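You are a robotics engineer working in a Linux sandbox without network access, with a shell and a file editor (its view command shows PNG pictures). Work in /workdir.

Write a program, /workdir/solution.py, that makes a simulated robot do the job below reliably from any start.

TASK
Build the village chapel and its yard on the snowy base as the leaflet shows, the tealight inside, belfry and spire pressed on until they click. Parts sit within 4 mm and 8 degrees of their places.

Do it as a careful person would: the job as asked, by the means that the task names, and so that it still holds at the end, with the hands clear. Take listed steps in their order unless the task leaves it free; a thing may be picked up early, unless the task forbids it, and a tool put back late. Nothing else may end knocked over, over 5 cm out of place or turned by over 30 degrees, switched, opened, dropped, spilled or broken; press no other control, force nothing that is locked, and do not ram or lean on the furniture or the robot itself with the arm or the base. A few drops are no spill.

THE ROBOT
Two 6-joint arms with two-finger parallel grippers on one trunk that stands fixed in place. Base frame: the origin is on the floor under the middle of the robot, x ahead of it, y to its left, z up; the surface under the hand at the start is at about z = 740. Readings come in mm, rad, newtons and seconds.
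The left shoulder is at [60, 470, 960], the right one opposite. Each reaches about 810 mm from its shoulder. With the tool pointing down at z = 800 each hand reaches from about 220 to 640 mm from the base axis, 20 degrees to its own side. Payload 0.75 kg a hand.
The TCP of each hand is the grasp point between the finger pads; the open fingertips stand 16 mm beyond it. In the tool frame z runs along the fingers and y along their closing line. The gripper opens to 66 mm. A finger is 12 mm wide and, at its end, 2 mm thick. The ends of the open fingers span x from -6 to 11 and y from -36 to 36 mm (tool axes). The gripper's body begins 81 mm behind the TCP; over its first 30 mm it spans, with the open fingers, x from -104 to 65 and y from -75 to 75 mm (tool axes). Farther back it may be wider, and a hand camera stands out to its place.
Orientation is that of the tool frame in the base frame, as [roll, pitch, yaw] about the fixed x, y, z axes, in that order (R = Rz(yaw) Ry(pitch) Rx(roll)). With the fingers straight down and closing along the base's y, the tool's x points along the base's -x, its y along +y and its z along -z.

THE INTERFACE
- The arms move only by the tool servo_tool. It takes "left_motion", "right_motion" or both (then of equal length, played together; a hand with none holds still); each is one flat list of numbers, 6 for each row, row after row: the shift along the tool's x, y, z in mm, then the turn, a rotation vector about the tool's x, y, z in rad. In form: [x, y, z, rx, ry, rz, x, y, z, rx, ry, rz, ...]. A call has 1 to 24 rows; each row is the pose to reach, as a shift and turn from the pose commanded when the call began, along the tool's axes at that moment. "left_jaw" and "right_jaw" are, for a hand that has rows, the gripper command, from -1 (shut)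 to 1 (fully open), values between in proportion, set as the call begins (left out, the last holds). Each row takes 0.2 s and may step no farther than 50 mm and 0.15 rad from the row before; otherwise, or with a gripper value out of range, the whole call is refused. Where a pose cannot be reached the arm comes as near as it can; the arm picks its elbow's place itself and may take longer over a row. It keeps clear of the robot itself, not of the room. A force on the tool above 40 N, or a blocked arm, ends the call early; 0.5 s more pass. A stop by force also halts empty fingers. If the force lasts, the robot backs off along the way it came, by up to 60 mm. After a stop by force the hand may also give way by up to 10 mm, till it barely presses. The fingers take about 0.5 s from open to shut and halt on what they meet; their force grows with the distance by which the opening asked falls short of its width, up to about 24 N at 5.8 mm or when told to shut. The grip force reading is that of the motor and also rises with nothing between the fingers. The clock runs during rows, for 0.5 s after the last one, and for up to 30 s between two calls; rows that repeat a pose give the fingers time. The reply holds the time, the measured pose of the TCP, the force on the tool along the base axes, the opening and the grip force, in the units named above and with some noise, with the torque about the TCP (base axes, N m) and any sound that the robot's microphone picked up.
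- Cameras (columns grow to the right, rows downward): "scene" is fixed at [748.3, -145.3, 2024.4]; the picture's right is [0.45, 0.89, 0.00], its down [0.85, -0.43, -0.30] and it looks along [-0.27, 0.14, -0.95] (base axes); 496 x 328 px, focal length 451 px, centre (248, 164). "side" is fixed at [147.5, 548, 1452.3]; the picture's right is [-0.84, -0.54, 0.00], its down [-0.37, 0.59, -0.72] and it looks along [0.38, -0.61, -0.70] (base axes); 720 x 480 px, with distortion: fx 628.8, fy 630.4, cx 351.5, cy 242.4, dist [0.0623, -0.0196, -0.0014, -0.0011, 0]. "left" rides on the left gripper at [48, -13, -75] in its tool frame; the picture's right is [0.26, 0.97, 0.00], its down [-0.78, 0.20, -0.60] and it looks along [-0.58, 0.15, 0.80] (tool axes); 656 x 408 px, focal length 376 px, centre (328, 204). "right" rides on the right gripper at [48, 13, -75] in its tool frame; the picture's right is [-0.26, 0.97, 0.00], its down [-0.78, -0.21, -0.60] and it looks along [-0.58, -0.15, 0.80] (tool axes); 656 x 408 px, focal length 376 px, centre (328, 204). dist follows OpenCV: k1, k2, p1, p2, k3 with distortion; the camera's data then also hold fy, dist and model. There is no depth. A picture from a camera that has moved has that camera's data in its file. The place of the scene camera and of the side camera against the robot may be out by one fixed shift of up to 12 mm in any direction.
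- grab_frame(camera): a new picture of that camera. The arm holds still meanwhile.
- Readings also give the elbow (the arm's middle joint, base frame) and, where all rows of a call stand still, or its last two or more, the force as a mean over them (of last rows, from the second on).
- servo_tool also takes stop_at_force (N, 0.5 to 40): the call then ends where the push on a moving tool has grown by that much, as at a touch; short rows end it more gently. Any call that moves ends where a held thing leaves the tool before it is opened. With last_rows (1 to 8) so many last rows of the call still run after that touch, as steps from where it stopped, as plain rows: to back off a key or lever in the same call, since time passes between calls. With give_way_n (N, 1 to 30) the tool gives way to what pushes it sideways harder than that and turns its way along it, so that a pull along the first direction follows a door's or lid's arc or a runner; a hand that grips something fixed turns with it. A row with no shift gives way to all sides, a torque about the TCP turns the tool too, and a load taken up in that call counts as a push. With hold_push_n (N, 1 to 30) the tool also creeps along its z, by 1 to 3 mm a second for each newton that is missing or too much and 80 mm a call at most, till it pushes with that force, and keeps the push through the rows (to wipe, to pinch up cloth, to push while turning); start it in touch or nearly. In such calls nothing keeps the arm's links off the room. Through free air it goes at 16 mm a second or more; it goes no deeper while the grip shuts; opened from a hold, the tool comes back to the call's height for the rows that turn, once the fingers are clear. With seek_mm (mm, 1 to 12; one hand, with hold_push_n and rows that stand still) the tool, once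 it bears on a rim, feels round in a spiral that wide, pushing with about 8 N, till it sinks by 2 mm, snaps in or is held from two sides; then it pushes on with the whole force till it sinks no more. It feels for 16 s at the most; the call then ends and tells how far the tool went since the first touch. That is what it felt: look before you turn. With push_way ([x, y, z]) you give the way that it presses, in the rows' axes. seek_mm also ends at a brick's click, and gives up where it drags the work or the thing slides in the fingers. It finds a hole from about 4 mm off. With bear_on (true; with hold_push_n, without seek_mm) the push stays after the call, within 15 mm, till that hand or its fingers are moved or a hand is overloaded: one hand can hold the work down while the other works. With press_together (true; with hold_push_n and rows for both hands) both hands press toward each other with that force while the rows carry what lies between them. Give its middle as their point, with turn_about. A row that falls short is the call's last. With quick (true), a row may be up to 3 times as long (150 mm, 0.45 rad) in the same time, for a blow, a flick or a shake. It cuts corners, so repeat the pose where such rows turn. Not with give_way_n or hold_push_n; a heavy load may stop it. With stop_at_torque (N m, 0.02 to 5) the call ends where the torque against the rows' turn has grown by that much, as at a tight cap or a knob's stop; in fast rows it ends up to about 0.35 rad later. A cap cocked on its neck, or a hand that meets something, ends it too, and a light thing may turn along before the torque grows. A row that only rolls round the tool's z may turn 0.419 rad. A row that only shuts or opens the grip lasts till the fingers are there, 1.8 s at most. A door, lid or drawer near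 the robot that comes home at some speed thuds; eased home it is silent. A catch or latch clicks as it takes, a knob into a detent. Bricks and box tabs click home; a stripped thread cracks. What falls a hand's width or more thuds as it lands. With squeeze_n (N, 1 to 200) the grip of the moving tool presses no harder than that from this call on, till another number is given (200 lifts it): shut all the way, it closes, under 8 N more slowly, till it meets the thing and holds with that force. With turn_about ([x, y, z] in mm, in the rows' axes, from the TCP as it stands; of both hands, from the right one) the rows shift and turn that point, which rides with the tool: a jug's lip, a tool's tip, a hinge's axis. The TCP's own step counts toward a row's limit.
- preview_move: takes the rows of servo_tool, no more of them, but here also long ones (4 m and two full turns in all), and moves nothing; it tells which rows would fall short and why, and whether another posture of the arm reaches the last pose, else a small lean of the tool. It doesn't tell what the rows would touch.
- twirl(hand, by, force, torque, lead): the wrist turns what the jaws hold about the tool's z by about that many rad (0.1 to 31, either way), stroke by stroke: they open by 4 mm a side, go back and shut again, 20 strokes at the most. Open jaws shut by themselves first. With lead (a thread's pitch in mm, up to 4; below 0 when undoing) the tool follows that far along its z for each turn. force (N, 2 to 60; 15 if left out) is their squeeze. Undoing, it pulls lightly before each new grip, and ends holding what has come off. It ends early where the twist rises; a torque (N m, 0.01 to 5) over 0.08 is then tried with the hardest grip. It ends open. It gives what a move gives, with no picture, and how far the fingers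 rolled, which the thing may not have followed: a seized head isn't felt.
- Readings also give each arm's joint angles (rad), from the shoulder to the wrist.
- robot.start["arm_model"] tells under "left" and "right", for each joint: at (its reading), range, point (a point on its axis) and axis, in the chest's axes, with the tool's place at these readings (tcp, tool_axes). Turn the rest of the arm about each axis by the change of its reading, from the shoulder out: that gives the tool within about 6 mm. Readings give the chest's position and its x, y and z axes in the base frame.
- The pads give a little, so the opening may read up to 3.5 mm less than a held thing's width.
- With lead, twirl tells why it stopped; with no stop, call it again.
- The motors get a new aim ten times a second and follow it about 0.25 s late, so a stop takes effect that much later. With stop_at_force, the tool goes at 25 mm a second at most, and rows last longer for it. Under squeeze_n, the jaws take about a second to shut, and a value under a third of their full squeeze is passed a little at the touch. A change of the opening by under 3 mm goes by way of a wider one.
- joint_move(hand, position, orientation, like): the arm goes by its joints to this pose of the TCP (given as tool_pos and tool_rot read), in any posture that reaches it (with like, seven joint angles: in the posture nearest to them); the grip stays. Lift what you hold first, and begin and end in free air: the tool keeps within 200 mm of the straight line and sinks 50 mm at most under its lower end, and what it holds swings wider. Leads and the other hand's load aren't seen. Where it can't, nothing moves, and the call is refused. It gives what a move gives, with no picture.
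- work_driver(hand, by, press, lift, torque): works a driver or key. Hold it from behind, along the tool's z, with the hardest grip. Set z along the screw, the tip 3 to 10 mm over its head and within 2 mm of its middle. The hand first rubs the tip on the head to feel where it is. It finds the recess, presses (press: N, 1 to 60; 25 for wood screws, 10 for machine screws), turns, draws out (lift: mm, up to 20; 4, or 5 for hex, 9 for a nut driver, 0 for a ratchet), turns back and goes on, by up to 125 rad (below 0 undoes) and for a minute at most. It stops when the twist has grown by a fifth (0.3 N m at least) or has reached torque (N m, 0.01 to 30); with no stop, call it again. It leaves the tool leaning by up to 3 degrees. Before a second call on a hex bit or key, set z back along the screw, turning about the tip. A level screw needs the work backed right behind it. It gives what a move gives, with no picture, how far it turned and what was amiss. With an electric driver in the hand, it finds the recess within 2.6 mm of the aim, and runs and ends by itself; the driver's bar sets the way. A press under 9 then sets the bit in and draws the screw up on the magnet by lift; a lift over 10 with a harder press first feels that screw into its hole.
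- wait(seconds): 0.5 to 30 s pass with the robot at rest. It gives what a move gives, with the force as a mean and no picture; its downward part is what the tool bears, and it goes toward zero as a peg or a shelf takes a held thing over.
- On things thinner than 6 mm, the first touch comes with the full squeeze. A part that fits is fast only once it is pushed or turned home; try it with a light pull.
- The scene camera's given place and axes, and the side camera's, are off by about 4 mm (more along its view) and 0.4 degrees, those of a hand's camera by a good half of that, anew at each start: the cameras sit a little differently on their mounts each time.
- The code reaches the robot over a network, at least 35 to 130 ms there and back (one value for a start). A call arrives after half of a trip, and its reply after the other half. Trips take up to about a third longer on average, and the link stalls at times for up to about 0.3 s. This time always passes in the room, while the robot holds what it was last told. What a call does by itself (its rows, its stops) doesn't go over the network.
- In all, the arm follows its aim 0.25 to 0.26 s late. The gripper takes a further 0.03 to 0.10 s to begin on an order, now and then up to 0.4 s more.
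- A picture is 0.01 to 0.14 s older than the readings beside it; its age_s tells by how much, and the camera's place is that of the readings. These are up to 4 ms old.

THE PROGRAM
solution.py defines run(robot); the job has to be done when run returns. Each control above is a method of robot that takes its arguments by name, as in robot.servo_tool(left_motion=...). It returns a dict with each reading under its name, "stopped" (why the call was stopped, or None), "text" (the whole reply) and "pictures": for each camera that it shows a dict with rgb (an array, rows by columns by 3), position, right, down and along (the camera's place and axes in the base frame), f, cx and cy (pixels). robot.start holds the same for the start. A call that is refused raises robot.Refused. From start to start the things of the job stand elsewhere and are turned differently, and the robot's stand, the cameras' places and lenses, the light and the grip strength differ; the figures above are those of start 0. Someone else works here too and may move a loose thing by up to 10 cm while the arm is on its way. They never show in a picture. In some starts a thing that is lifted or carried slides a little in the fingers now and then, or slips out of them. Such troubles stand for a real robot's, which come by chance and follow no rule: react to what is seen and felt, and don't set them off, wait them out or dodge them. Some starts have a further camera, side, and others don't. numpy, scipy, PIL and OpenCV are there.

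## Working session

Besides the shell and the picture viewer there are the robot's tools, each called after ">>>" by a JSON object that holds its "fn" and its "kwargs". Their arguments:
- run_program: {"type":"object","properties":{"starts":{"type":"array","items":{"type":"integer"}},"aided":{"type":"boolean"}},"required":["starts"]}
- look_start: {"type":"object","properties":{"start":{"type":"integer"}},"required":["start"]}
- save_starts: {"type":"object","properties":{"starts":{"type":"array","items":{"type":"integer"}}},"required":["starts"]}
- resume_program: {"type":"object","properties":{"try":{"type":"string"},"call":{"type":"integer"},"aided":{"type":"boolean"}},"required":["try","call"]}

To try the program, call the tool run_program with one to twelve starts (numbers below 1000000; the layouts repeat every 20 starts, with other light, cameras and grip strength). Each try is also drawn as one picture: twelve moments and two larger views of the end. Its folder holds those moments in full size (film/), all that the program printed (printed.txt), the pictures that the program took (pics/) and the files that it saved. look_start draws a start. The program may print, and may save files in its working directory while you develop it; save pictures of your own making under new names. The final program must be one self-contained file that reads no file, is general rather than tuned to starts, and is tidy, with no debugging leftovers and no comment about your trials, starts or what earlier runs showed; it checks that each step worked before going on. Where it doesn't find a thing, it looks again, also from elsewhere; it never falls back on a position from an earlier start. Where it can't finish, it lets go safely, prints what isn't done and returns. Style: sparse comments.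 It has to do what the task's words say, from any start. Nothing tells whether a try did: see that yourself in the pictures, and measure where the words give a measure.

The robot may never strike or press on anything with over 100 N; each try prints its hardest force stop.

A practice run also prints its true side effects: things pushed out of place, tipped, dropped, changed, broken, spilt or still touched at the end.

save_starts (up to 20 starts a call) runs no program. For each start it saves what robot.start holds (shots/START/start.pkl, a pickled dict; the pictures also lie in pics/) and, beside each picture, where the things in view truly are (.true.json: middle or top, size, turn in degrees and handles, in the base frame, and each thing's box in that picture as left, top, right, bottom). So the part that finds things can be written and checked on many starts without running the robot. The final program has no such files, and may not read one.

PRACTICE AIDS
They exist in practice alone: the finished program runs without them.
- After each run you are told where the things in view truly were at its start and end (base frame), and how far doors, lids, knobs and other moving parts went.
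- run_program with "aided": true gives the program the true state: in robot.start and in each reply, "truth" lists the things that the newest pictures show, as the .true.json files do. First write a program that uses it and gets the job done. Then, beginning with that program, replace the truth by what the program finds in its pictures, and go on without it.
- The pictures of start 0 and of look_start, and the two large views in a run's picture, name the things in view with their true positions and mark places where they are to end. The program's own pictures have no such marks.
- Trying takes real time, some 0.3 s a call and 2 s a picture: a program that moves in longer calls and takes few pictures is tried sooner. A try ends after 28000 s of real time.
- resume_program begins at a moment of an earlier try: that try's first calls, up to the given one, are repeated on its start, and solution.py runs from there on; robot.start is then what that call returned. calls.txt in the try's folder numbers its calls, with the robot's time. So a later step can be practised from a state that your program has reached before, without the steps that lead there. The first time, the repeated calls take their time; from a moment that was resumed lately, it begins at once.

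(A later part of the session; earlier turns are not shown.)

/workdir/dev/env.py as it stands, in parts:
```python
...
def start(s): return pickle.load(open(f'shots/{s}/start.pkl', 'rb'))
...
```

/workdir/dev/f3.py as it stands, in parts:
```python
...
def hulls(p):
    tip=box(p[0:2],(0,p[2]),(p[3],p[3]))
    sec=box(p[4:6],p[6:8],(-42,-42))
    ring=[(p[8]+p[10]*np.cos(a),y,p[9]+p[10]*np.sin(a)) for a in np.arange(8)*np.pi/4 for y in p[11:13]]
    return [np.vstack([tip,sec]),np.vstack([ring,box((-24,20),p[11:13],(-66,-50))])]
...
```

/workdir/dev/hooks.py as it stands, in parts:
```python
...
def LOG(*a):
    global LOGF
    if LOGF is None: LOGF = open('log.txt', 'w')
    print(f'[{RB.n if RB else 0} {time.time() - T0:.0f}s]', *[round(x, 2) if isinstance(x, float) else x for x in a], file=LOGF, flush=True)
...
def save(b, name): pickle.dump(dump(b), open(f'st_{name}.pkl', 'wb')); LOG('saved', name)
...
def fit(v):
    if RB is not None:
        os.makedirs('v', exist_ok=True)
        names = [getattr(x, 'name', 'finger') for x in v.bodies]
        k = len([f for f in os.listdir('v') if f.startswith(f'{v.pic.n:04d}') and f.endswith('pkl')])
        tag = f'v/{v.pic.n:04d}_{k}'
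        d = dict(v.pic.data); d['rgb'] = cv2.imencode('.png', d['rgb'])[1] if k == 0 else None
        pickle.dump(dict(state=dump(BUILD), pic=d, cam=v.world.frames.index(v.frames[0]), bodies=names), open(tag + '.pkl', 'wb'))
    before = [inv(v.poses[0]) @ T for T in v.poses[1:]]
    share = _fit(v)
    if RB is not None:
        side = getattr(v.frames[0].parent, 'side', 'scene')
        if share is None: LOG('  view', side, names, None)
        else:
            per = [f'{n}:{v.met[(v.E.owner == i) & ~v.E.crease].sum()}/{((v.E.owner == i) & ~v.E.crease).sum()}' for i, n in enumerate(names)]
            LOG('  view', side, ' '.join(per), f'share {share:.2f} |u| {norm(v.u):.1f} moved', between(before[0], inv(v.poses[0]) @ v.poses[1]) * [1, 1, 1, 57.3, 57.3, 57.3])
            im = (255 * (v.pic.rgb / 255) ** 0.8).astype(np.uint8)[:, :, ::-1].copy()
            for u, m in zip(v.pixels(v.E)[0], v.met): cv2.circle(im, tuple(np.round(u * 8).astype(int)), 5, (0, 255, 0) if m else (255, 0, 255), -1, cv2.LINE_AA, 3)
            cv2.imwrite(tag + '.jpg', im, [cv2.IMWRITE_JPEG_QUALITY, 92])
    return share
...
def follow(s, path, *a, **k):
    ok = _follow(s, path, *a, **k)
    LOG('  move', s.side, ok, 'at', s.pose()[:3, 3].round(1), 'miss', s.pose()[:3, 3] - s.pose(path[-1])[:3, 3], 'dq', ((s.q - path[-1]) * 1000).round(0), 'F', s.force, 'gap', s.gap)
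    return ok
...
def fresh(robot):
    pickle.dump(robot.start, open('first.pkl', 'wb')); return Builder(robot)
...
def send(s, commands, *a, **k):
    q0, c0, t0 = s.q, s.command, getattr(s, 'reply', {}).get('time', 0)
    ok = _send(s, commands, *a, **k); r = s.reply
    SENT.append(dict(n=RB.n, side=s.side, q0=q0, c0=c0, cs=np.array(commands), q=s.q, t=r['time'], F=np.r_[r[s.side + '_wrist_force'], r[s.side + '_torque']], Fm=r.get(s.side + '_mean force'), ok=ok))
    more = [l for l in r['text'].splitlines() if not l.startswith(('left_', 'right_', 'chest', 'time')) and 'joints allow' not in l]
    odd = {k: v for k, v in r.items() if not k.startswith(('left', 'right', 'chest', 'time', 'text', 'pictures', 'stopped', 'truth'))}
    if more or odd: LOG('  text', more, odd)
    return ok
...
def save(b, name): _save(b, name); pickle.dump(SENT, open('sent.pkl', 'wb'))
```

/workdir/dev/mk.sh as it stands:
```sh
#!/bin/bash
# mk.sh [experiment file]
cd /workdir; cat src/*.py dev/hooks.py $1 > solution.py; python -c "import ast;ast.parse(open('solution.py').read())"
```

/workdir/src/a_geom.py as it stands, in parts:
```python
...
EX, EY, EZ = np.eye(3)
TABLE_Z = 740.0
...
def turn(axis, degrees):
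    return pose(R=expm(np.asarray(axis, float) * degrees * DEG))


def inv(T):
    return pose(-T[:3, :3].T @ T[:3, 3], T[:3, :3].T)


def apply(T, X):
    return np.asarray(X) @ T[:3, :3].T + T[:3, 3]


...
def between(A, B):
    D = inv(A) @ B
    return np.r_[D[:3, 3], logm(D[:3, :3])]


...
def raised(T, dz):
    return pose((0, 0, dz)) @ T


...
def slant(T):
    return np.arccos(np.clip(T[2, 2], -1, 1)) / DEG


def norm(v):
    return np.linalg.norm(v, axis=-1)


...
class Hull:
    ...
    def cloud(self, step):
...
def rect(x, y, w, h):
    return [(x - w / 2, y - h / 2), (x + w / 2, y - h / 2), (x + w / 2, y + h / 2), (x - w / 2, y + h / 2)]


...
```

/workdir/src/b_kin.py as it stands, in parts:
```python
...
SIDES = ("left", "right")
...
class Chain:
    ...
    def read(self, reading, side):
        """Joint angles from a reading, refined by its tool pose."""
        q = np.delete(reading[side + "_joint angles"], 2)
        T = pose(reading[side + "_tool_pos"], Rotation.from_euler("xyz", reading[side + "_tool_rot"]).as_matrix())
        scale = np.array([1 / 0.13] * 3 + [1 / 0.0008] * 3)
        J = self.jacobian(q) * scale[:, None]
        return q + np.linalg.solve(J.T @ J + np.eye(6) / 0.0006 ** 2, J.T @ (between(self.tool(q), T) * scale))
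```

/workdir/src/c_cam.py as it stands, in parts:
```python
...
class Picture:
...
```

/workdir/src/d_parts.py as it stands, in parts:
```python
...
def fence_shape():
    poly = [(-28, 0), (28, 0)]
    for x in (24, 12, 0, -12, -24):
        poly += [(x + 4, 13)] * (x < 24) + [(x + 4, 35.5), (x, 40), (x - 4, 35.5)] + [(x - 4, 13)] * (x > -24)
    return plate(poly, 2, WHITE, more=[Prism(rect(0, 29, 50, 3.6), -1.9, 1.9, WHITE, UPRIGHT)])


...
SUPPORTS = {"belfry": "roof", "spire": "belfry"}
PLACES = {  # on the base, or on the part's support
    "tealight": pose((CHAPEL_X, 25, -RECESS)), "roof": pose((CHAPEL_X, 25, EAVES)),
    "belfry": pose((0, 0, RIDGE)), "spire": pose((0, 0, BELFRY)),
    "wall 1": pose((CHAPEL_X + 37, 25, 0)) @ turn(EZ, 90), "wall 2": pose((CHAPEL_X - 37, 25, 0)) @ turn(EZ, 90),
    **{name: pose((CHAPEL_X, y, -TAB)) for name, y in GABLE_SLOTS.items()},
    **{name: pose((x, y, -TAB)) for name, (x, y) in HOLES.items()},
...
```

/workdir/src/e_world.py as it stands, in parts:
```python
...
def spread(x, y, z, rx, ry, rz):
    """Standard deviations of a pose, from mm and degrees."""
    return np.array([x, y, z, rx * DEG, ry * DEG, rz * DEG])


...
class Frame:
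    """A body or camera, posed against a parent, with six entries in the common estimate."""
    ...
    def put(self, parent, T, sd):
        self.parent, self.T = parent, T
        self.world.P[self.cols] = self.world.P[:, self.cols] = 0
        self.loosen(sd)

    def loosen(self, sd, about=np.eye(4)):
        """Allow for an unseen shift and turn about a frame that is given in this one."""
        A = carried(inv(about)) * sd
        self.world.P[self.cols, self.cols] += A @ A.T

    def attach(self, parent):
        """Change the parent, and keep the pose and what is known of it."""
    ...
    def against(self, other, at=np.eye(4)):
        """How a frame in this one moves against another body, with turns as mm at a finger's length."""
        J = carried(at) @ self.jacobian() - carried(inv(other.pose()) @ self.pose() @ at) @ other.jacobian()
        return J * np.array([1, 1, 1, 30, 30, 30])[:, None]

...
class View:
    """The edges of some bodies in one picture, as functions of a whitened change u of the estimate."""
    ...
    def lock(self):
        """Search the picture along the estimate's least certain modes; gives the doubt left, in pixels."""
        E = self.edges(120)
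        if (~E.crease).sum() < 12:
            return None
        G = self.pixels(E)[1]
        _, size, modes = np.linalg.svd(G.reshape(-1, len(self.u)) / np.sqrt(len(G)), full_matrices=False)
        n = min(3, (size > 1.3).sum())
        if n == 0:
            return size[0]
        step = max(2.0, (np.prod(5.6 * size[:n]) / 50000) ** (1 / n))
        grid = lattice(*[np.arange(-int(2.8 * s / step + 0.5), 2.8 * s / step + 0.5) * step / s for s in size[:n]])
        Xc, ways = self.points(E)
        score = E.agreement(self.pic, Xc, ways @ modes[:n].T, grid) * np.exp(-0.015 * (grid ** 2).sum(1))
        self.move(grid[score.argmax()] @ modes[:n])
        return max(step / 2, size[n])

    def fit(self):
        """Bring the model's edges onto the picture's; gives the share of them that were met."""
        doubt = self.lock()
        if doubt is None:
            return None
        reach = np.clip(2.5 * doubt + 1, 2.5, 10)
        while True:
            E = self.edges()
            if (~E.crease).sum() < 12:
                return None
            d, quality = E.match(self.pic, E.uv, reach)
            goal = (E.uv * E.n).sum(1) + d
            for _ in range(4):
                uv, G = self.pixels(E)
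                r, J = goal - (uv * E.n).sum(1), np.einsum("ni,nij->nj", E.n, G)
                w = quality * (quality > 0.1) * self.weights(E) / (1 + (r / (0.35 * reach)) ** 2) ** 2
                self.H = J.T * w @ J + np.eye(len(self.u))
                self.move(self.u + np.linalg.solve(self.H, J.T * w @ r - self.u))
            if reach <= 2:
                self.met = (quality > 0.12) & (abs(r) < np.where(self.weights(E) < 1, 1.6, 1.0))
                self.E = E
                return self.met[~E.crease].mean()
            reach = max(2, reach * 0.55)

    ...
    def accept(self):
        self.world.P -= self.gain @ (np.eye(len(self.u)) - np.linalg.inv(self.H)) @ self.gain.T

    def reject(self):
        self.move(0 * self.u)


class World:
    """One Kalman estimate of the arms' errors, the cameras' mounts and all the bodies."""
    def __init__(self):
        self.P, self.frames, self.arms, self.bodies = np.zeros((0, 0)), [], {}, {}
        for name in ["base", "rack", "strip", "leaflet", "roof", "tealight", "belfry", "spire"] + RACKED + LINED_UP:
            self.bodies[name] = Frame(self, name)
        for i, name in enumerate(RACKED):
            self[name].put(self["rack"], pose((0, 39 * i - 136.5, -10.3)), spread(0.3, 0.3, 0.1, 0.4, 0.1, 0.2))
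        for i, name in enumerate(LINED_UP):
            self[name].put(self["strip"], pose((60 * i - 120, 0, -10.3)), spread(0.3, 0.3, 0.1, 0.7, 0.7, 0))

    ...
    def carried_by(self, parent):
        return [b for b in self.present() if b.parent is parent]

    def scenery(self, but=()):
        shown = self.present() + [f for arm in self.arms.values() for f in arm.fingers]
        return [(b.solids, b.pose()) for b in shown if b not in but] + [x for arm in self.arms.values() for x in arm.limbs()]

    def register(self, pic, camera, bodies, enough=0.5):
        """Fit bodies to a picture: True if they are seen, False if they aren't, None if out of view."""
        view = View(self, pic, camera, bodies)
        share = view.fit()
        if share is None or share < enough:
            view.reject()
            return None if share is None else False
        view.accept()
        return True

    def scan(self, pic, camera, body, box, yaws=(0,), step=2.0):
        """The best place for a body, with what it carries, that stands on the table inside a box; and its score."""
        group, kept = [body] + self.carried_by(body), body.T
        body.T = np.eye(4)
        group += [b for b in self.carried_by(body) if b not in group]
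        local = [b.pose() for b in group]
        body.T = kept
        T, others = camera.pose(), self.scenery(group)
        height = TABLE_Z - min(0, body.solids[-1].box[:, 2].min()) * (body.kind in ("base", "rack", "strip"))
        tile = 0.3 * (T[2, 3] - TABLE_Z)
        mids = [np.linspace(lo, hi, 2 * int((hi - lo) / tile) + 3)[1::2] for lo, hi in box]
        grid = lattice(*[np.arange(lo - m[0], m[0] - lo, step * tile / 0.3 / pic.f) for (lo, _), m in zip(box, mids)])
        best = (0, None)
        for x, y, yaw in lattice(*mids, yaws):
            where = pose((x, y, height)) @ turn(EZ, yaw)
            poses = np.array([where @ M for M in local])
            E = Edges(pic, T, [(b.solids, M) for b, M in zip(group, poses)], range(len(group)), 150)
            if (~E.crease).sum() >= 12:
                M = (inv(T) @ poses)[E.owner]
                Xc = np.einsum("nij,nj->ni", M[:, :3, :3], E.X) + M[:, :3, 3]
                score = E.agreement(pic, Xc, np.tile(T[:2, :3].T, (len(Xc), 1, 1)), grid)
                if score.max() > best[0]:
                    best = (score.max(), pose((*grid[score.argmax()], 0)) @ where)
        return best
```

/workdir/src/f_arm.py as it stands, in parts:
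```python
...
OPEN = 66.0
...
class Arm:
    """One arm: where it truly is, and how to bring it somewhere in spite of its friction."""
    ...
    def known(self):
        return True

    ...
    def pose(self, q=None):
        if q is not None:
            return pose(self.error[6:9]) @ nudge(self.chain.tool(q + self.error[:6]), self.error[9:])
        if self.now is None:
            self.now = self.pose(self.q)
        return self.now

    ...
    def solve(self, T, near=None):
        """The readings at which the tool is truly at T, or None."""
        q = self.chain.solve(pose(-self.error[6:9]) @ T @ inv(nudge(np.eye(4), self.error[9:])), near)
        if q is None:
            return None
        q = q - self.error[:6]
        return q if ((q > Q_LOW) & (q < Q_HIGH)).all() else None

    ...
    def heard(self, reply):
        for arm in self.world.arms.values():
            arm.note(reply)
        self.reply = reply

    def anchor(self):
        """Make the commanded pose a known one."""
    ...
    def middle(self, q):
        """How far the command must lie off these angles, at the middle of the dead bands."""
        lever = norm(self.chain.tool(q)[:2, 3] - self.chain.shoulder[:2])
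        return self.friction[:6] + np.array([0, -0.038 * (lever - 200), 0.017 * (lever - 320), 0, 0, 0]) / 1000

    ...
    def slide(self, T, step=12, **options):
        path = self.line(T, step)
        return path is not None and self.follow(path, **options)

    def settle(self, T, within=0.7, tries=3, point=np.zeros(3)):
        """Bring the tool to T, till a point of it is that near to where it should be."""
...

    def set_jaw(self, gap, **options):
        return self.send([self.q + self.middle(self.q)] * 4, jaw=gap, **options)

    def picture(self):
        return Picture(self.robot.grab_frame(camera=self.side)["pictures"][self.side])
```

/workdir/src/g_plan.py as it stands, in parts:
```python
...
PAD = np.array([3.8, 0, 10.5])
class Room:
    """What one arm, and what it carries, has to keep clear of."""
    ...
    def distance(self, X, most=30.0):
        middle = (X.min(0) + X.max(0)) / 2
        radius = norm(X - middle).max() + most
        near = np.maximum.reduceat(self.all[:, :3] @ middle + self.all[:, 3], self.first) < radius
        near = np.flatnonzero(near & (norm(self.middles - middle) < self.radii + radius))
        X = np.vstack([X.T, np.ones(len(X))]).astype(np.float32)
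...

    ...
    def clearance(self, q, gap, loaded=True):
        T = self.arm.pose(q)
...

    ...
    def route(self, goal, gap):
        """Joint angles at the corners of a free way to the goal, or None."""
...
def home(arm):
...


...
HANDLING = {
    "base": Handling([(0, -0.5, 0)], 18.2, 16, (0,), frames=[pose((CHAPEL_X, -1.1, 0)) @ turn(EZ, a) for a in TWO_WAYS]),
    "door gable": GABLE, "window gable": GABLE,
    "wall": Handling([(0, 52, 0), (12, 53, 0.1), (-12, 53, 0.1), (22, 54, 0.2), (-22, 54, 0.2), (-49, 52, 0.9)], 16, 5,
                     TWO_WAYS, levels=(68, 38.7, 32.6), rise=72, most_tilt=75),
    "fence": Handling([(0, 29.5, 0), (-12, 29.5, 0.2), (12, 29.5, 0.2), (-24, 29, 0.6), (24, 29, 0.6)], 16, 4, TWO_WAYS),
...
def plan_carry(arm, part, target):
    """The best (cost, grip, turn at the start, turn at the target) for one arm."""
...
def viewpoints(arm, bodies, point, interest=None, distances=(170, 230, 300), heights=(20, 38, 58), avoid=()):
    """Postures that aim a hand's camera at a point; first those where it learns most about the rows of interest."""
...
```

View /workdir/view/m.png

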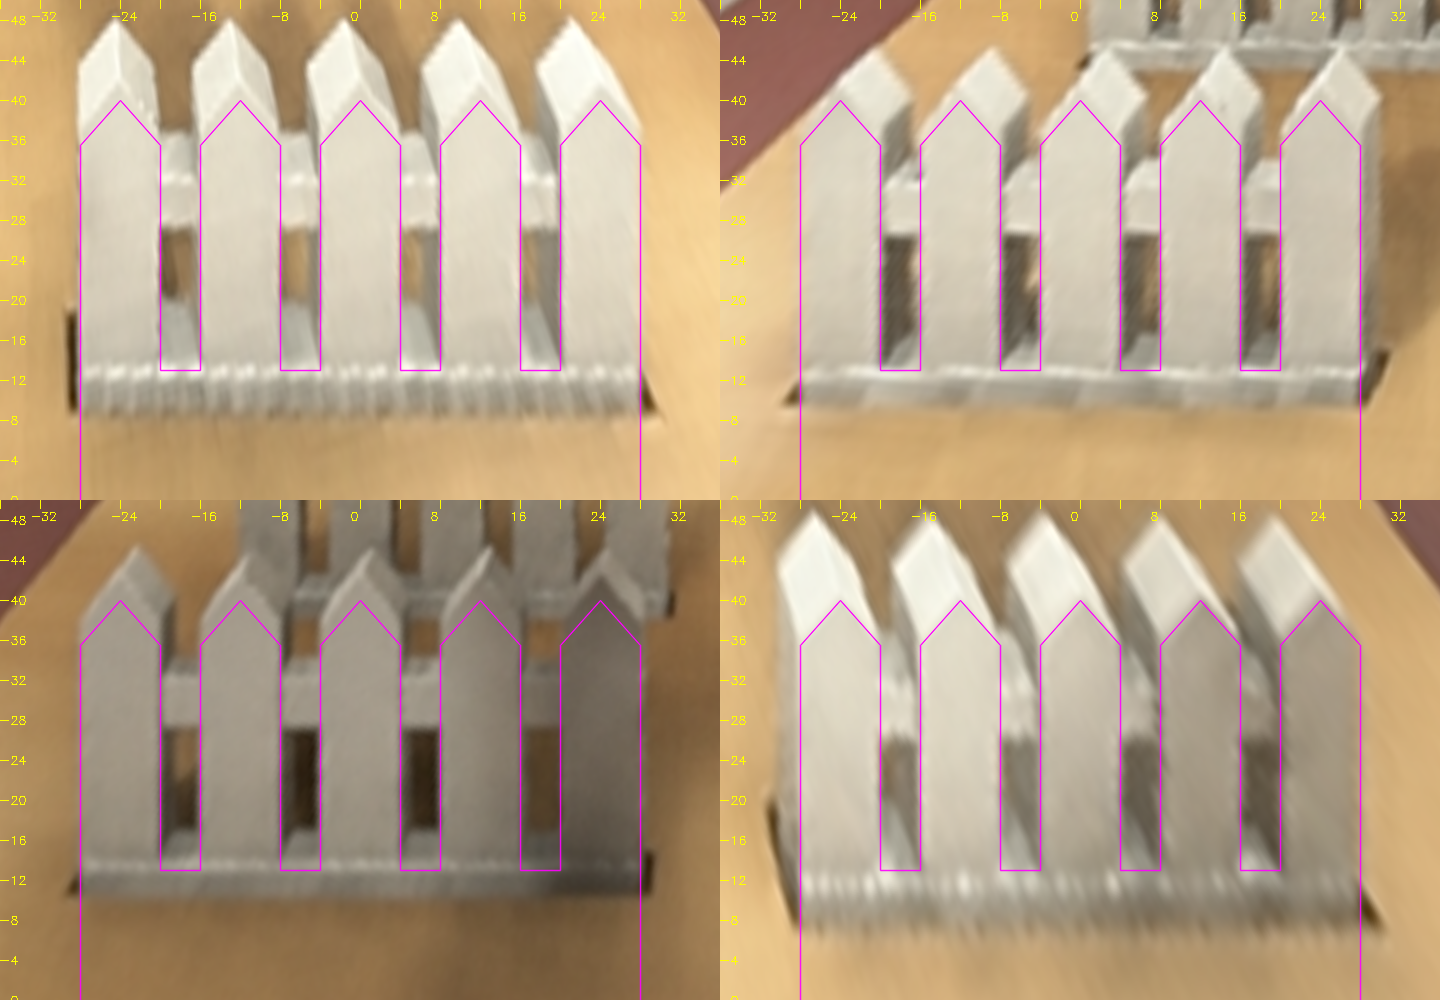

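```bash
cd /workdir; python - <<'E'
p='src/d_parts.py'; s=open(p).read()
s=s.replace("[(x + 4, 35.5), (x, 40), (x - 4, 35.5)]","[(x + 4, 36.7), (x, 41.6), (x - 4, 36.7)]").replace("rect(0, 29, 50, 3.6), -1.9, 1.9","rect(0, 29.3, 50, 4.6), -1.7, 1.7")
open(p,'w').write(s)
p='src/e_world.py'; s=open(p).read()
s=s.replace('''        """Bring the model's edges onto the picture's; gives the share of them that were met."""''','''        """Bring the model's edges onto the picture's; gives, for the bodies in view, the share that were met."""''')
s=s.replace('''        doubt = self.lock()
        if doubt is None:
            return None
''','''        doubt = self.lock()
        if doubt is None:
            return {}
''').replace('''            if (~E.crease).sum() < 12:
                return None
            d, quality''','''            if (~E.crease).sum() < 12:
                return {}
            d, quality''').replace('''                return self.met[~E.crease].mean()
''','''                met = {body: self.met[(E.owner == i) & ~E.crease] for i, body in enumerate(self.bodies)}
                return {body: m.mean() for body, m in met.items() if len(m) >= 12}
''')
a=s.index('    def register'); b=s.index('    def scan')
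s=s[:a]+'''    def register(self, pic, camera, bodies, enough=0.45):
        """Fit bodies to a picture: True if the first is seen, False if it isn't there, None if it is out of view."""
        first, seen, bodies = bodies[0], None, list(dict.fromkeys(bodies))
        while bodies:
            view = View(self, pic, camera, bodies)
            shares = view.fit()
            worst = min(shares, key=shares.get, default=None)
            if worst is not None and shares[worst] >= enough:
                view.accept()
                return first in shares or seen
            view.reject()
            if worst is None:
                break
            bodies.remove(worst)
            seen = False if worst is first else seen
        return seen

'''+s[b:]
s=s.replace('''        group += [b for b in self.carried_by(body) if b not in group]
''','').replace('''        group, kept = [body] + self.carried_by(body), body.T
        body.T = np.eye(4)
''','''        kept, body.T = body.T, np.eye(4)
        group = [body] + self.carried_by(body)
''').replace('''        T, others = camera.pose(), self.scenery(group)
''','''        T = camera.pose()
''').replace('''        self.P, self.frames, self.arms, self.bodies = np.zeros((0, 0)), [], {}, {}''','''        self.P, self.frames, self.arms, self.bodies, self.sounds = np.zeros((0, 0)), [], {}, {}, ""''')
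open(p,'w').write(s)
p='src/f_arm.py'; s=open(p).read()
s=s.replace('''        self.reply = reply
''','''        self.reply = reply
        self.world.sounds += str(reply.get("heard", ""))
''').replace('''        return Picture(self.robot.grab_frame(camera=self.side)["pictures"][self.side])''','''        reply = self.robot.grab_frame(camera=self.side)
        self.world.sounds += str(reply.get("heard", ""))
        return Picture(reply["pictures"][self.side])''').replace('''    def set_jaw(self, gap, **options):''','''    def ease(self):
        """Stop pushing."""
        return self.send([self.q + self.middle(self.q)] * 2)

    def set_jaw(self, gap, **options):''')
open(p,'w').write(s)
p='dev/hooks.py'; s=open(p).read()
s=s.replace("if share is None: LOG('  view', side, names, None)","if not share: LOG('  view', side, names, None)").replace("f'share {share:.2f} |u|","f'|u|")
open(p,'w').write(s)
E
cat > src/h_task.py <<'E'


# ---------------------------------------------------------------- the job

AREAS = {  # where to search first, and among which headings
    "base": (((380, 620), (-150, 120)), np.arange(-114, -65, 4)),
    "rack": (((360, 560), (90, 290)), np.arange(-110, -69, 4)),
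    "strip": (((240, 450), (-160, 80)), np.arange(-118, -61, 4)),
    "roof": (((380, 680), (-320, -120)), np.arange(-120, -59, 7.5)),
    "leaflet": (((630, 780), (-150, 200)), np.arange(-110, -69, 4))}
LOOSE = ("tealight", "belfry", "spire")
SPOTS = [(380, -215), (500, -215), (330, -100), (330, 60), (420, 190), (560, -120), (540, 170)]
CHAPEL = ["tealight", "door gable", "window gable", "wall 1", "wall 2", "roof", "belfry", "spire"]
YARD = ["tree 1", "tree 2", "tall tree", "lantern", "snowman", "fence 1", "fence 2", "fence 3", "fence 4"]


class Stuck(Exception):
    """A step can't be done."""


class Lost(Exception):
    """A part isn't where it was believed to be."""


class Builder:
    def __init__(self, robot):
        self.robot, self.world = robot, World()
        self.left, self.right = self.arms = [Arm(self.world, robot, side) for side in SIDES]
        self.scene = Frame(self.world, "scene", None, Picture(robot.start["pictures"]["scene"]).T, spread(5, 5, 7, 0.4, 0.4, 0.4))
        self.base = self.world["base"]

    # moving and looking

    def go(self, arm, q, gap=None):
        """Take an arm to a posture along a free way."""
        if q is None:
            return False
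        for _ in range(3):
            room = Room(arm)
            early = gap is not None and (gap < arm.gap or room.clearance(arm.q, gap) > 10)
            way = room.route(q, max(gap, arm.gap) if early else arm.gap)
            if way is None:
                return False
            path = []
            for a, b in zip(way, way[1:]):
                far = norm(arm.pose(a)[:3, 3] - arm.pose(b)[:3, 3]) + 1
                path += [a + (b - a) * s for s in (min(15 / far, 0.3), max(1 - 30 / far, 0.5), max(1 - 10 / far, 0.8), 1)]
            if arm.follow(path, jaw=gap if early else None) and norm(arm.pose()[:3, 3] - arm.pose(q)[:3, 3]) < 16:
                return gap is None or early or arm.set_jaw(gap)
            arm.anchor()
            self.check_hold(arm)
        return False

    def withdraw(self, arm):
        if norm(arm.q - home(arm)) > 0.2 and not self.go(arm, home(arm), OPEN):
            raise Stuck(f"the {arm.side} arm has no free way back")

    def look(self, arm, bodies):
        return self.world.register(arm.picture(), arm.camera, bodies)

    def take_view(self, arm, bodies, point, interest=None, **options):
        """Bring an empty hand's camera to where it tells most."""
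        return any(self.go(arm, q, OPEN) for q in viewpoints(arm, bodies, point, interest, **options)[:4])

    def study(self, arm, bodies, point, interest, **options):
        return self.look(arm, bodies) if self.take_view(arm, bodies, point, interest, **options) else None

    # finding things

    def spot(self, pic, camera, body, box, yaws, enough=0.55):
        """Search a picture for a thing that stands on the table."""
        score, T = self.world.scan(pic, camera, body, box, yaws, 1.5 if camera is self.scene else 2)
        LOG("spot", body.name, score, None if T is None else T[:3, 3])
        if score < 0.08:
            return False
        kept = body.parent, body.T
        body.put(None, T, spread(8, 8, 0.2, 0.05, 0.05, 3 * (len(yaws) > 1)))
        if self.world.register(pic, camera, [body], enough):
            return True
        body.put(*kept, spread(3, 3, 0.2, 0.05, 0.05, 1))
        return False

    def search(self, bodies, spots):
        """Look down on some spots of the table till the things are found."""
        for x, y in spots:
            arm = self.left if y > 0 else self.right
            self.withdraw(arm.other())
            if self.take_view(arm, [], np.array([x, y, TABLE_Z]), distances=(330,), heights=(75, 85)):
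                pic, box = arm.picture(), ((x - 130, x + 130), (y - 120, y + 120))
                bodies = [b for b in bodies if not self.spot(pic, arm.camera, b, box, self.headings(b))]
            if not bodies:
                return True
        return False

    def headings(self, body):
        if body.name == "roof":
            return np.arange(-180, 0, 7.5)
        return np.arange(-134, -45, 4) if body.name in AREAS else (0,)

    def search_again(self, body):
        here = body.pose()[:2, 3] if body.known() else np.mean(AREAS[body.name][0], 1) if body.name in AREAS else SPOTS[0]
        if not self.search([body], [here] + sorted(SPOTS, key=lambda s: norm(np.subtract(s, here)))):
            raise Stuck(f"the {body.kind} can't be found")

    def survey(self):
        """Find everything, and learn how the arms truly lie against their readings."""
        world = self.world
        for arm in self.arms:
            world.register(arm.sample, arm.camera, arm.fingers)
            arm.anchor()
            arm.follow([home(arm)])
        pic = Picture(self.robot.grab_frame(camera="scene")["pictures"]["scene"])
        for name, (box, yaws) in AREAS.items():
            self.spot(pic, self.scene, world[name], box, yaws, 0.4)
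        if not self.base.known():
            self.search_again(self.base)
        for arm, board in ((self.left, "rack"), (self.right, "strip")):
            interest = np.eye(len(world.P))[arm.cols][:9] * np.r_[np.full(6, 300), 1, 1, 1][:, None]
            bodies = [b for b in (self.base, world[board], world["roof"]) if b.known()]
            for far in (380, 300, 260, 220):
                if self.study(arm, bodies, self.base.pose()[:3, 3], interest, distances=(far,), heights=(40, 60, 80)):
                    arm.caution /= 2
            self.withdraw(arm)
            arm.caution = 0
        self.search([world[name] for name in LOOSE], SPOTS)
        for name in ("rack", "strip", "roof"):
            if not world[name].known():
                self.search_again(world[name])

    # bringing the base within reach

    def effort(self, shift):
        """How hard the far plates would be to set, were the base shifted by so much."""
        plates = [self.world[name] for name in CHAPEL[1:5]]
        kept, costs = [(b, b.parent, b.T) for b in plates + [self.base]], []
        self.base.T = pose(shift) @ self.base.T
        for part in plates:
            costs.append(plan_carry(self.left, part, self.target(part))[0])
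            part.parent, part.T = self.base, PLACES[part.name]
        for body, parent, T in kept:
            body.parent, body.T = parent, T
        return max(np.array(costs) - [1.6, 1.6, 3.2, 2.7])

    def draw_base(self):
        """Slide the base a little nearer if its far slots are out of reach."""
        base, way = self.base, np.array([-0.98, 0.2, 0])
        room, rim = Room(self.left, [base], alone=True), apply(base.pose(), base.hulls[0].cloud(8))
        rim[:, 2] = TABLE_Z + 16
        far = 0
        for more in (12, 22, 32, 41):
            if self.effort((far - 6) * way) < 0 or room.distance(rim + more * way) < 10:
                break
            far = more
        LOG("DRAW", far)
        if not far:
            return
        arm, grip, _ = self.plan(base, pose(far * way) @ base.pose())
        self.withdraw(arm.other())
        if self.grasp(arm, base, grip):
            before = arm.pose()
            arm.slide(pose(far * way) @ before, step=4, free=False)
            base.T = pose((*(arm.pose() - before)[:2, 3], 0)) @ base.T
        arm.set_jaw(HANDLING["base"].opening)
        arm.slide(raised(arm.pose(), 40), free=False)
        base.loosen(spread(2, 2, 0, 0, 0, 1.5))
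        self.locate(arm, base)

    # taking a part

    def support(self, part):
        return self.world[SUPPORTS.get(part.name, "base")]

    def target(self, part, angle=0):
        return self.support(part).pose() @ PLACES[part.name] @ turn(EZ, angle)

    def offset(self, part, angle=0):
        return between(self.target(part, angle), part.pose())

    def plan(self, part, target):
        """The arm, its pose in the part's frame, and the turn that the part gets at its place."""
        cost, *plan, arm = min(((*plan_carry(arm, part, target), arm) for arm in self.arms), key=lambda p: p[0])
        if cost == np.inf:
            raise Stuck(f"there is no way to hold the {part.kind}")
        LOG("PLAN", part.name, arm.side, cost, plan[1:], apply(plan[0], PAD), 180 - slant(plan[0]))
        return arm, turn(EZ, plan[1]) @ plan[0], plan[2] - plan[1]

    def locate(self, arm, part):
        """Take a close look at a thing, and search for it if it has gone."""
        holder, tried = part.parent or part, []
        for attempt in range(4):
            holder.loosen(spread(2, 2, 0, 0, 0, 0.7))
            point = apply(part.pose(), part.hulls[0].middle)
            if self.study(arm, [part, holder], point, part.against(arm), avoid=tried):
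                return
            tried.append(arm.q)
            if attempt % 2 == (part is not holder):
                self.search_again(holder)
                self.withdraw(arm.other())
        raise Stuck(f"the {part.kind} can't be found")

    def grasp(self, arm, part, grip):
        """Close a hand on a part, the tool at this pose in its frame; False if it isn't there."""
        how, holder = HANDLING[part.kind], part.parent or part
        if not self.go(arm, arm.solve(raised(part.pose() @ grip, 35)), how.opening):
            raise Stuck(f"there is no free way to the {part.kind}")
        holder.loosen(spread(0.7, 0.7, 0, 0, 0, 0.2))
        if self.look(arm, [part, holder]) is False:
            return False
        arm.slide(raised(part.pose() @ grip, 12))
        arm.settle(raised(part.pose() @ grip, 9), 1.5, 2)
        arm.slide(part.pose() @ grip, free=False)
        self.look(arm, [part])
        arm.settle(part.pose() @ grip, 1.6, 2)
        arm.set_jaw(0)
        return arm.gap > max(1.8, how.width - 8)

    def check_hold(self, arm):
        for part in self.world.carried_by(arm):
            if arm.gap < max(1.5, HANDLING[part.kind].width - 12):
                raise Lost

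    def lift(self, arm, part):
        part.attach(arm)
        part.loosen(spread(0.6, 1.2, 0.6, 1.2, 1.2, 1.2), inv(part.T) @ pose(PAD))
        arm.slide(raised(arm.pose(), 14), step=5, free=False)
        self.check_hold(arm)
        arm.slide(raised(arm.pose(), 22))
        self.check_hold(arm)

    # setting it in

    def watch(self, arm, part, eyes, shake=1.0):
        """Measure a held part against its place."""
        self.check_hold(arm)
        pics, bodies = [(eye.picture(), eye.camera) for eye in eyes], [part, self.support(part), self.base]
        for _ in range(3):
            part.loosen(spread(0.25, 0.1, 0.25, 0.5, 0.7, 0.25) * shake, inv(part.T) @ pose(PAD))
            seen = [self.world.register(pic, camera, bodies) for pic, camera in pics]
            if any(seen) or False not in seen:
                break
            shake = min(5 * shake, 20)
        return any(seen)

    def lower(self, arm, part, angle, heights, free=False):
        path = [arm.solve(raised(self.target(part, angle), dz) @ inv(part.T), arm.q) for dz in heights]
        if any(q is None for q in path):
            raise Stuck(f"the place of the {part.kind} is out of reach")
        arm.follow(path, free)
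        self.check_hold(arm)
        return self.offset(part, angle)

    def lower_to(self, arm, part, angle, height, free=False):
        now = self.offset(part, angle)[2]
        return self.lower(arm, part, angle, np.linspace(now, height, int(abs(now - height) / 5) + 2)[1:], free)

    def thread(self, arm, part, angle, level):
        """Get a held part past a height at which it may catch, in short pecks."""
        free, eyes = level == HANDLING[part.kind].levels[0], [arm.other(), arm]
        self.lower_to(arm, part, angle, level + 6, free)
        self.watch(arm, part, eyes)
        for peck in range(15):
            d = self.lower(arm, part, angle, [level + 7] * 2 * bool(peck) + [level + 2.5], free)
            if peck % 3 == 2:
                self.base.loosen(spread(0.4, 0.4, 0, 0, 0, 0.15))
                self.watch(arm, part, eyes)
            LOG("peck", peck, d * [1, 1, 1, 57, 57, 57])
            if self.lower(arm, part, angle, [level, level - 3])[2] < level - 0.8:
                self.watch(arm, part, eyes[:1])
                if self.offset(part, angle)[2] < level - 0.8:
                    return True
        return False

    def set_in(self, arm, part, angle):
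        """Lower a held part into its place and see that it is home."""
        clicks = part.name in SUPPORTS
        for level in HANDLING[part.kind].levels:
            if self.offset(part, angle)[2] > level - 1 and not self.thread(arm, part, angle, level):
                return False
        for beyond in (2.5, 5, 8, 13, 19)[:5 if clicks else 3]:
            if "snap" in self.world.sounds:
                break
            d = self.lower_to(arm, part, angle, -beyond)
            LOG("seat", d * [1, 1, 1, 57, 57, 57], arm.force, self.world.sounds)
            if d[2] < 0.8 and not clicks:
                break
        arm.ease()
        if clicks:
            return "snap" in self.world.sounds
        self.watch(arm, part, [arm.other(), arm], 3)
        LOG("seated", self.offset(part, angle) * [1, 1, 1, 57, 57, 57])
        return self.offset(part, angle)[2] < 2.5

    def deliver(self, arm, part, angle):
        how, support, other, tried = HANDLING[part.kind], self.support(part), arm.other(), []
        if not self.go(arm, arm.solve(raised(self.target(part, angle), how.rise + 25) @ inv(part.T))):
            raise Stuck(f"there is no free way to the place of the {part.kind}")
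        self.base.loosen(spread(0.5, 0.5, 0, 0, 0, 0.2))
        self.watch(arm, part, [arm], 4)
        self.world.sounds = ""
        for _ in range(3):
            self.lower_to(arm, part, angle, how.rise + 10, not tried)
            point = apply(self.target(part), (0, 0, how.rise + 15))
            self.take_view(other, list(dict.fromkeys([part, support, self.base])), point, part.against(support), avoid=tried)
            tried.append(other.q)
            self.watch(arm, part, [other])
            if self.set_in(arm, part, angle):
                return
        raise Stuck(f"the {part.kind} doesn't go in")

    def let_go(self, arm, part, angle):
        arm.set_jaw(HANDLING[part.kind].opening)
        part.put(self.support(part), PLACES[part.name] @ turn(EZ, angle), spread(0.8, 0.8, 1.5, 1, 1, 1))
        self.base.loosen(spread(0.5, 0.5, 0, 0, 0, 0.2))
        arm.slide(raised(arm.pose(), 30), step=8)
        seen = [self.look(eye, [part, self.support(part), self.base]) for eye in (arm.other(), arm)]
        LOG("PLACED", part.name, seen, self.offset(part, angle) * [1, 1, 1, 57, 57, 57])
        self.withdraw(arm.other())

    def carry(self, part):
        if not part.known():
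            self.search_again(part)
        for _ in range(5):
            arm = self.plan(part, self.target(part))[0]
            self.withdraw(arm.other())
            seen_at = part.pose()[:3, 3]
            self.locate(arm, part)
            if norm(part.pose()[:3, 3] - seen_at) > 15:
                continue
            arm, grip, angle = self.plan(part, self.target(part))
            self.withdraw(arm.other())
            origin = part.parent, part.T
            try:
                if self.grasp(arm, part, grip):
                    self.lift(arm, part)
                    self.deliver(arm, part, angle)
                    return self.let_go(arm, part, angle)
            except Lost:
                LOG("LOST", part.name, part.pose()[:3, 3])
                part.put(*origin, spread(3, 3, 0.5, 1, 1, 3))
            arm.set_jaw(HANDLING[part.kind].opening)
            arm.slide(raised(arm.pose(), 35), free=False)
        raise Stuck(f"the {part.kind} can't be grasped")


def run(robot):
    builder = Builder(robot)
    builder.survey()
E
cat > dev/x0.py <<'E'
def dev(robot):
    b = fresh(robot)
    try:
        b.survey(); save(b, 'found')
        b.draw_base(); save(b, 'drawn')
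        for name in CHAPEL + YARD:
            b.carry(b.world[name]); save(b, name.replace(' ', '_'))
        b.withdraw(b.left); b.withdraw(b.right)
    except Stuck as e:
        print('STUCK', e); LOG('STUCK', e)
E
dev/mk.sh dev/x0.py
```

```text
(no output)
```

>>> {"fn": "run_program", "kwargs": {"starts": [0,2,3,4]}}

```text
start 0: the program ran to its end; ended at 212 s after 129 calls; force stops 0; side effects: ch back is still touched; picture: runs/021_start0/film.png
truly, at the start (base frame, mm): snowy base middle [546.0, -9.0, 750.0], turned -91.0 degrees; battery tealight middle [302.0, -249.0, 761.0], turned -97.0 degrees; door gable middle [563.0, 200.0, 804.0], turned -90.0 degrees; window gable middle [602.0, 200.0, 804.0], turned -90.0 degrees; chapel wall middle [485.0, 199.0, 778.0], turned -90.0 degrees; chapel wall middle [524.0, 199.0, 778.0], turned -90.0 degrees; snowy roof middle [549.0, -228.0, 784.0], turned -96.0 degrees; picket fence middle [329.0, 198.0, 766.0], turned -90.0 degrees; picket fence middle [368.0, 198.0, 766.0], turned -90.0 degrees; picket fence middle [407.0, 198.0, 766.0], turned -90.0 degrees; picket fence middle [446.0, 199.0, 766.0], turned -90.0 degrees; snowman middle [330.0, 57.0, 776.0], turned -77.0 degrees; brush tree middle [343.0, -1.0, 781.0], turned -77.0 degrees; brush tree middle [357.0, -60.0, 781.0], turned -77.0 degrees; street lantern middle [370.0, -118.0, 790.0], turned -77.0 degrees; tall brush tree middle [384.0, -177.0, 796.0], turned -77.0 degrees
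truly, at the end (base frame, mm): snowy base middle [519.0, -6.0, 750.0], turned -92.0 degrees; battery tealight middle [544.0, 13.0, 770.0], turned -39.0 degrees; door gable middle [508.0, 15.0, 807.0], turned -92.0 degrees; window gable middle [582.0, 11.0, 814.0], turned -93.0 degrees; chapel wall middle [485.0, 199.0, 778.0], turned -89.0 degrees; chapel wall middle [524.0, 200.0, 778.0], turned -89.0 degrees; snowy roof middle [549.0, -228.0, 784.0], turned -96.0 degrees; picket fence middle [329.0, 198.0, 766.0], turned -89.0 degrees; picket fence middle [368.0, 198.0, 766.0], turned -89.0 degrees; picket fence middle [407.0, 198.0, 766.0], turned -89.0 degrees; picket fence middle [446.0, 199.0, 766.0], turned -89.0 degrees; snowman middle [330.0, 57.0, 776.0], turned -77.0 degrees; brush tree middle [343.0, -1.0, 781.0], turned -77.0 degrees; brush tree middle [357.0, -60.0, 781.0], turned -77.0 degrees; street lantern middle [370.0, -118.0, 790.0], turned -77.0 degrees; tall brush tree middle [384.0, -177.0, 796.0], turned -77.0 degrees
STUCK the place of the window gable is out of reach

start 2: the program ran to its end; ended at 187 s after 124 calls; force stops 0; side effects: ch back is still touched; picture: runs/021_start2/film.png
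truly, at the start (base frame, mm): snowy base middle [489.0, -20.0, 750.0], turned -101.0 degrees; battery tealight middle [331.0, -274.0, 761.0], turned -85.0 degrees; door gable middle [548.0, 204.0, 804.0], turned -90.0 degrees; window gable middle [587.0, 204.0, 804.0], turned -90.0 degrees; chapel wall middle [470.0, 204.0, 778.0], turned -90.0 degrees; chapel wall middle [509.0, 204.0, 778.0], turned -90.0 degrees; snowy roof middle [573.0, -248.0, 784.0], turned -90.0 degrees; picket fence middle [314.0, 203.0, 766.0], turned -90.0 degrees; picket fence middle [353.0, 203.0, 766.0], turned -90.0 degrees; picket fence middle [392.0, 203.0, 766.0], turned -90.0 degrees; picket fence middle [431.0, 204.0, 766.0], turned -90.0 degrees; snowman middle [326.0, 87.0, 776.0], turned -96.0 degrees; brush tree middle [320.0, 27.0, 781.0], turned -96.0 degrees; brush tree middle [314.0, -33.0, 781.0], turned -96.0 degrees; street lantern middle [308.0, -93.0, 790.0], turned -96.0 degrees; tall brush tree middle [301.0, -152.0, 796.0], turned -96.0 degrees
truly, at the end (base frame, mm): snowy base middle [472.0, -19.0, 750.0], turned -101.0 degrees; battery tealight middle [502.0, -3.0, 770.0], turned -22.0 degrees; door gable middle [465.0, 3.0, 807.0], turned -102.0 degrees; window gable middle [536.0, -11.0, 822.0], turned -101.0 degrees; chapel wall middle [469.0, 204.0, 778.0], turned -90.0 degrees; chapel wall middle [508.0, 204.0, 778.0], turned -90.0 degrees; snowy roof middle [573.0, -248.0, 784.0], turned -90.0 degrees; picket fence middle [313.0, 203.0, 766.0], turned -90.0 degrees; picket fence middle [352.0, 203.0, 766.0], turned -90.0 degrees; picket fence middle [391.0, 203.0, 766.0], turned -90.0 degrees; picket fence middle [430.0, 204.0, 766.0], turned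 -90.0 degrees; snowman middle [326.0, 87.0, 776.0], turned -96.0 degrees; brush tree middle [320.0, 27.0, 781.0], turned -96.0 degrees; brush tree middle [314.0, -33.0, 781.0], turned -96.0 degrees; street lantern middle [308.0, -93.0, 790.0], turned -96.0 degrees; tall brush tree middle [301.0, -152.0, 796.0], turned -96.0 degrees
STUCK the place of the window gable is out of reach

start 3: the program ran to its end; ended at 169 s after 106 calls; force stops 0; side effects: none; picture: runs/021_start3/film.png
truly, at the start (base frame, mm): snowy base middle [541.0, -18.0, 750.0], turned -93.0 degrees; battery tealight middle [307.0, -264.0, 761.0], turned -118.0 degrees; door gable middle [550.0, 201.0, 804.0], turned -92.0 degrees; window gable middle [589.0, 200.0, 804.0], turned -92.0 degrees; chapel wall middle [472.0, 204.0, 778.0], turned -92.0 degrees; chapel wall middle [511.0, 203.0, 778.0], turned -92.0 degrees; snowy roof middle [599.0, -245.0, 784.0], turned -86.0 degrees; picket fence middle [316.0, 209.0, 766.0], turned -92.0 degrees; picket fence middle [355.0, 207.0, 766.0], turned -92.0 degrees; picket fence middle [394.0, 206.0, 766.0], turned -92.0 degrees; picket fence middle [433.0, 205.0, 766.0], turned -92.0 degrees; snowman middle [382.0, 91.0, 776.0], turned -109.0 degrees; brush tree middle [363.0, 34.0, 781.0], turned -109.0 degrees; brush tree middle [343.0, -22.0, 781.0], turned -109.0 degrees; street lantern middle [323.0, -79.0, 790.0], turned -109.0 degrees; tall brush tree middle [303.0, -136.0, 796.0], turned -109.0 degrees
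truly, at the end (base frame, mm): snowy base middle [524.0, -18.0, 750.0], turned -93.0 degrees; battery tealight middle [549.0, 0.0, 770.0], turned -61.0 degrees; door gable middle [513.0, 3.0, 807.0], turned -93.0 degrees; window gable middle [589.0, 201.0, 804.0], turned -92.0 degrees; chapel wall middle [472.0, 204.0, 778.0], turned -92.0 degrees; chapel wall middle [511.0, 203.0, 778.0], turned -92.0 degrees; snowy roof middle [599.0, -245.0, 784.0], turned -86.0 degrees; picket fence middle [316.0, 209.0, 766.0], turned -92.0 degrees; picket fence middle [355.0, 208.0, 766.0], turned -92.0 degrees; picket fence middle [394.0, 206.0, 766.0], turned -92.0 degrees; picket fence middle [433.0, 205.0, 766.0], turned -92.0 degrees; snowman middle [382.0, 91.0, 776.0], turned -109.0 degrees; brush tree middle [363.0, 34.0, 781.0], turned -109.0 degrees; brush tree middle [343.0, -22.0, 781.0], turned -109.0 degrees; street lantern middle [323.0, -79.0, 790.0], turned -109.0 degrees; tall brush tree middle [303.0, -136.0, 796.0], turned -109.0 degrees
STUCK there is no way to hold the window gable

start 4: the program ran to its end; ended at 795 s after 564 calls; force stops 0; side effects: ch fence is still touched; picture: runs/021_start4/film.png
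truly, at the start (base frame, mm): snowy base middle [490.0, -18.0, 750.0], turned -84.0 degrees; battery tealight middle [368.0, -278.0, 761.0], turned -90.0 degrees; door gable middle [583.0, 211.0, 804.0], turned -86.0 degrees; window gable middle [621.0, 213.0, 804.0], turned -86.0 degrees; chapel wall middle [505.0, 206.0, 778.0], turned -86.0 degrees; chapel wall middle [544.0, 208.0, 778.0], turned -86.0 degrees; snowy roof middle [573.0, -248.0, 784.0], turned -90.0 degrees; picket fence middle [349.0, 196.0, 766.0], turned -86.0 degrees; picket fence middle [388.0, 198.0, 766.0], turned -86.0 degrees; picket fence middle [427.0, 201.0, 766.0], turned -86.0 degrees; picket fence middle [466.0, 203.0, 766.0], turned -86.0 degrees; snowman middle [316.0, 71.0, 776.0], turned -84.0 degrees; brush tree middle [322.0, 11.0, 781.0], turned -84.0 degrees; brush tree middle [328.0, -49.0, 781.0], turned -84.0 degrees; street lantern middle [334.0, -108.0, 790.0], turned -84.0 degrees; tall brush tree middle [340.0, -168.0, 796.0], turned -84.0 degrees
truly, at the end (base frame, mm): snowy base middle [490.0, -17.0, 750.0], turned -84.0 degrees; battery tealight middle [513.0, 6.0, 770.0], turned -24.0 degrees; door gable middle [477.0, 2.0, 807.0], turned -84.0 degrees; window gable middle [551.0, 10.0, 807.0], turned -84.0 degrees; chapel wall middle [518.0, -32.0, 792.0], turned 6.0 degrees; chapel wall middle [510.0, 42.0, 792.0], turned 6.0 degrees; snowy roof middle [517.0, 6.0, 850.0], turned -84.0 degrees; picket fence middle [461.0, -134.0, 769.0], turned -174.0 degrees; picket fence middle [411.0, -64.0, 785.0], turned -84.0 degrees; picket fence middle [427.0, 201.0, 766.0], turned -86.0 degrees; picket fence middle [466.0, 204.0, 766.0], turned -86.0 degrees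; snowman middle [456.0, -71.0, 779.0], turned -84.0 degrees; brush tree middle [543.0, 95.0, 784.0], turned 95.0 degrees; brush tree middle [517.0, -111.0, 784.0], turned -84.0 degrees; street lantern middle [437.0, 49.0, 793.0], turned -3.0 degrees; tall brush tree middle [567.0, -89.0, 799.0], turned 66.0 degrees
STUCK the place of the fence is out of reach
```

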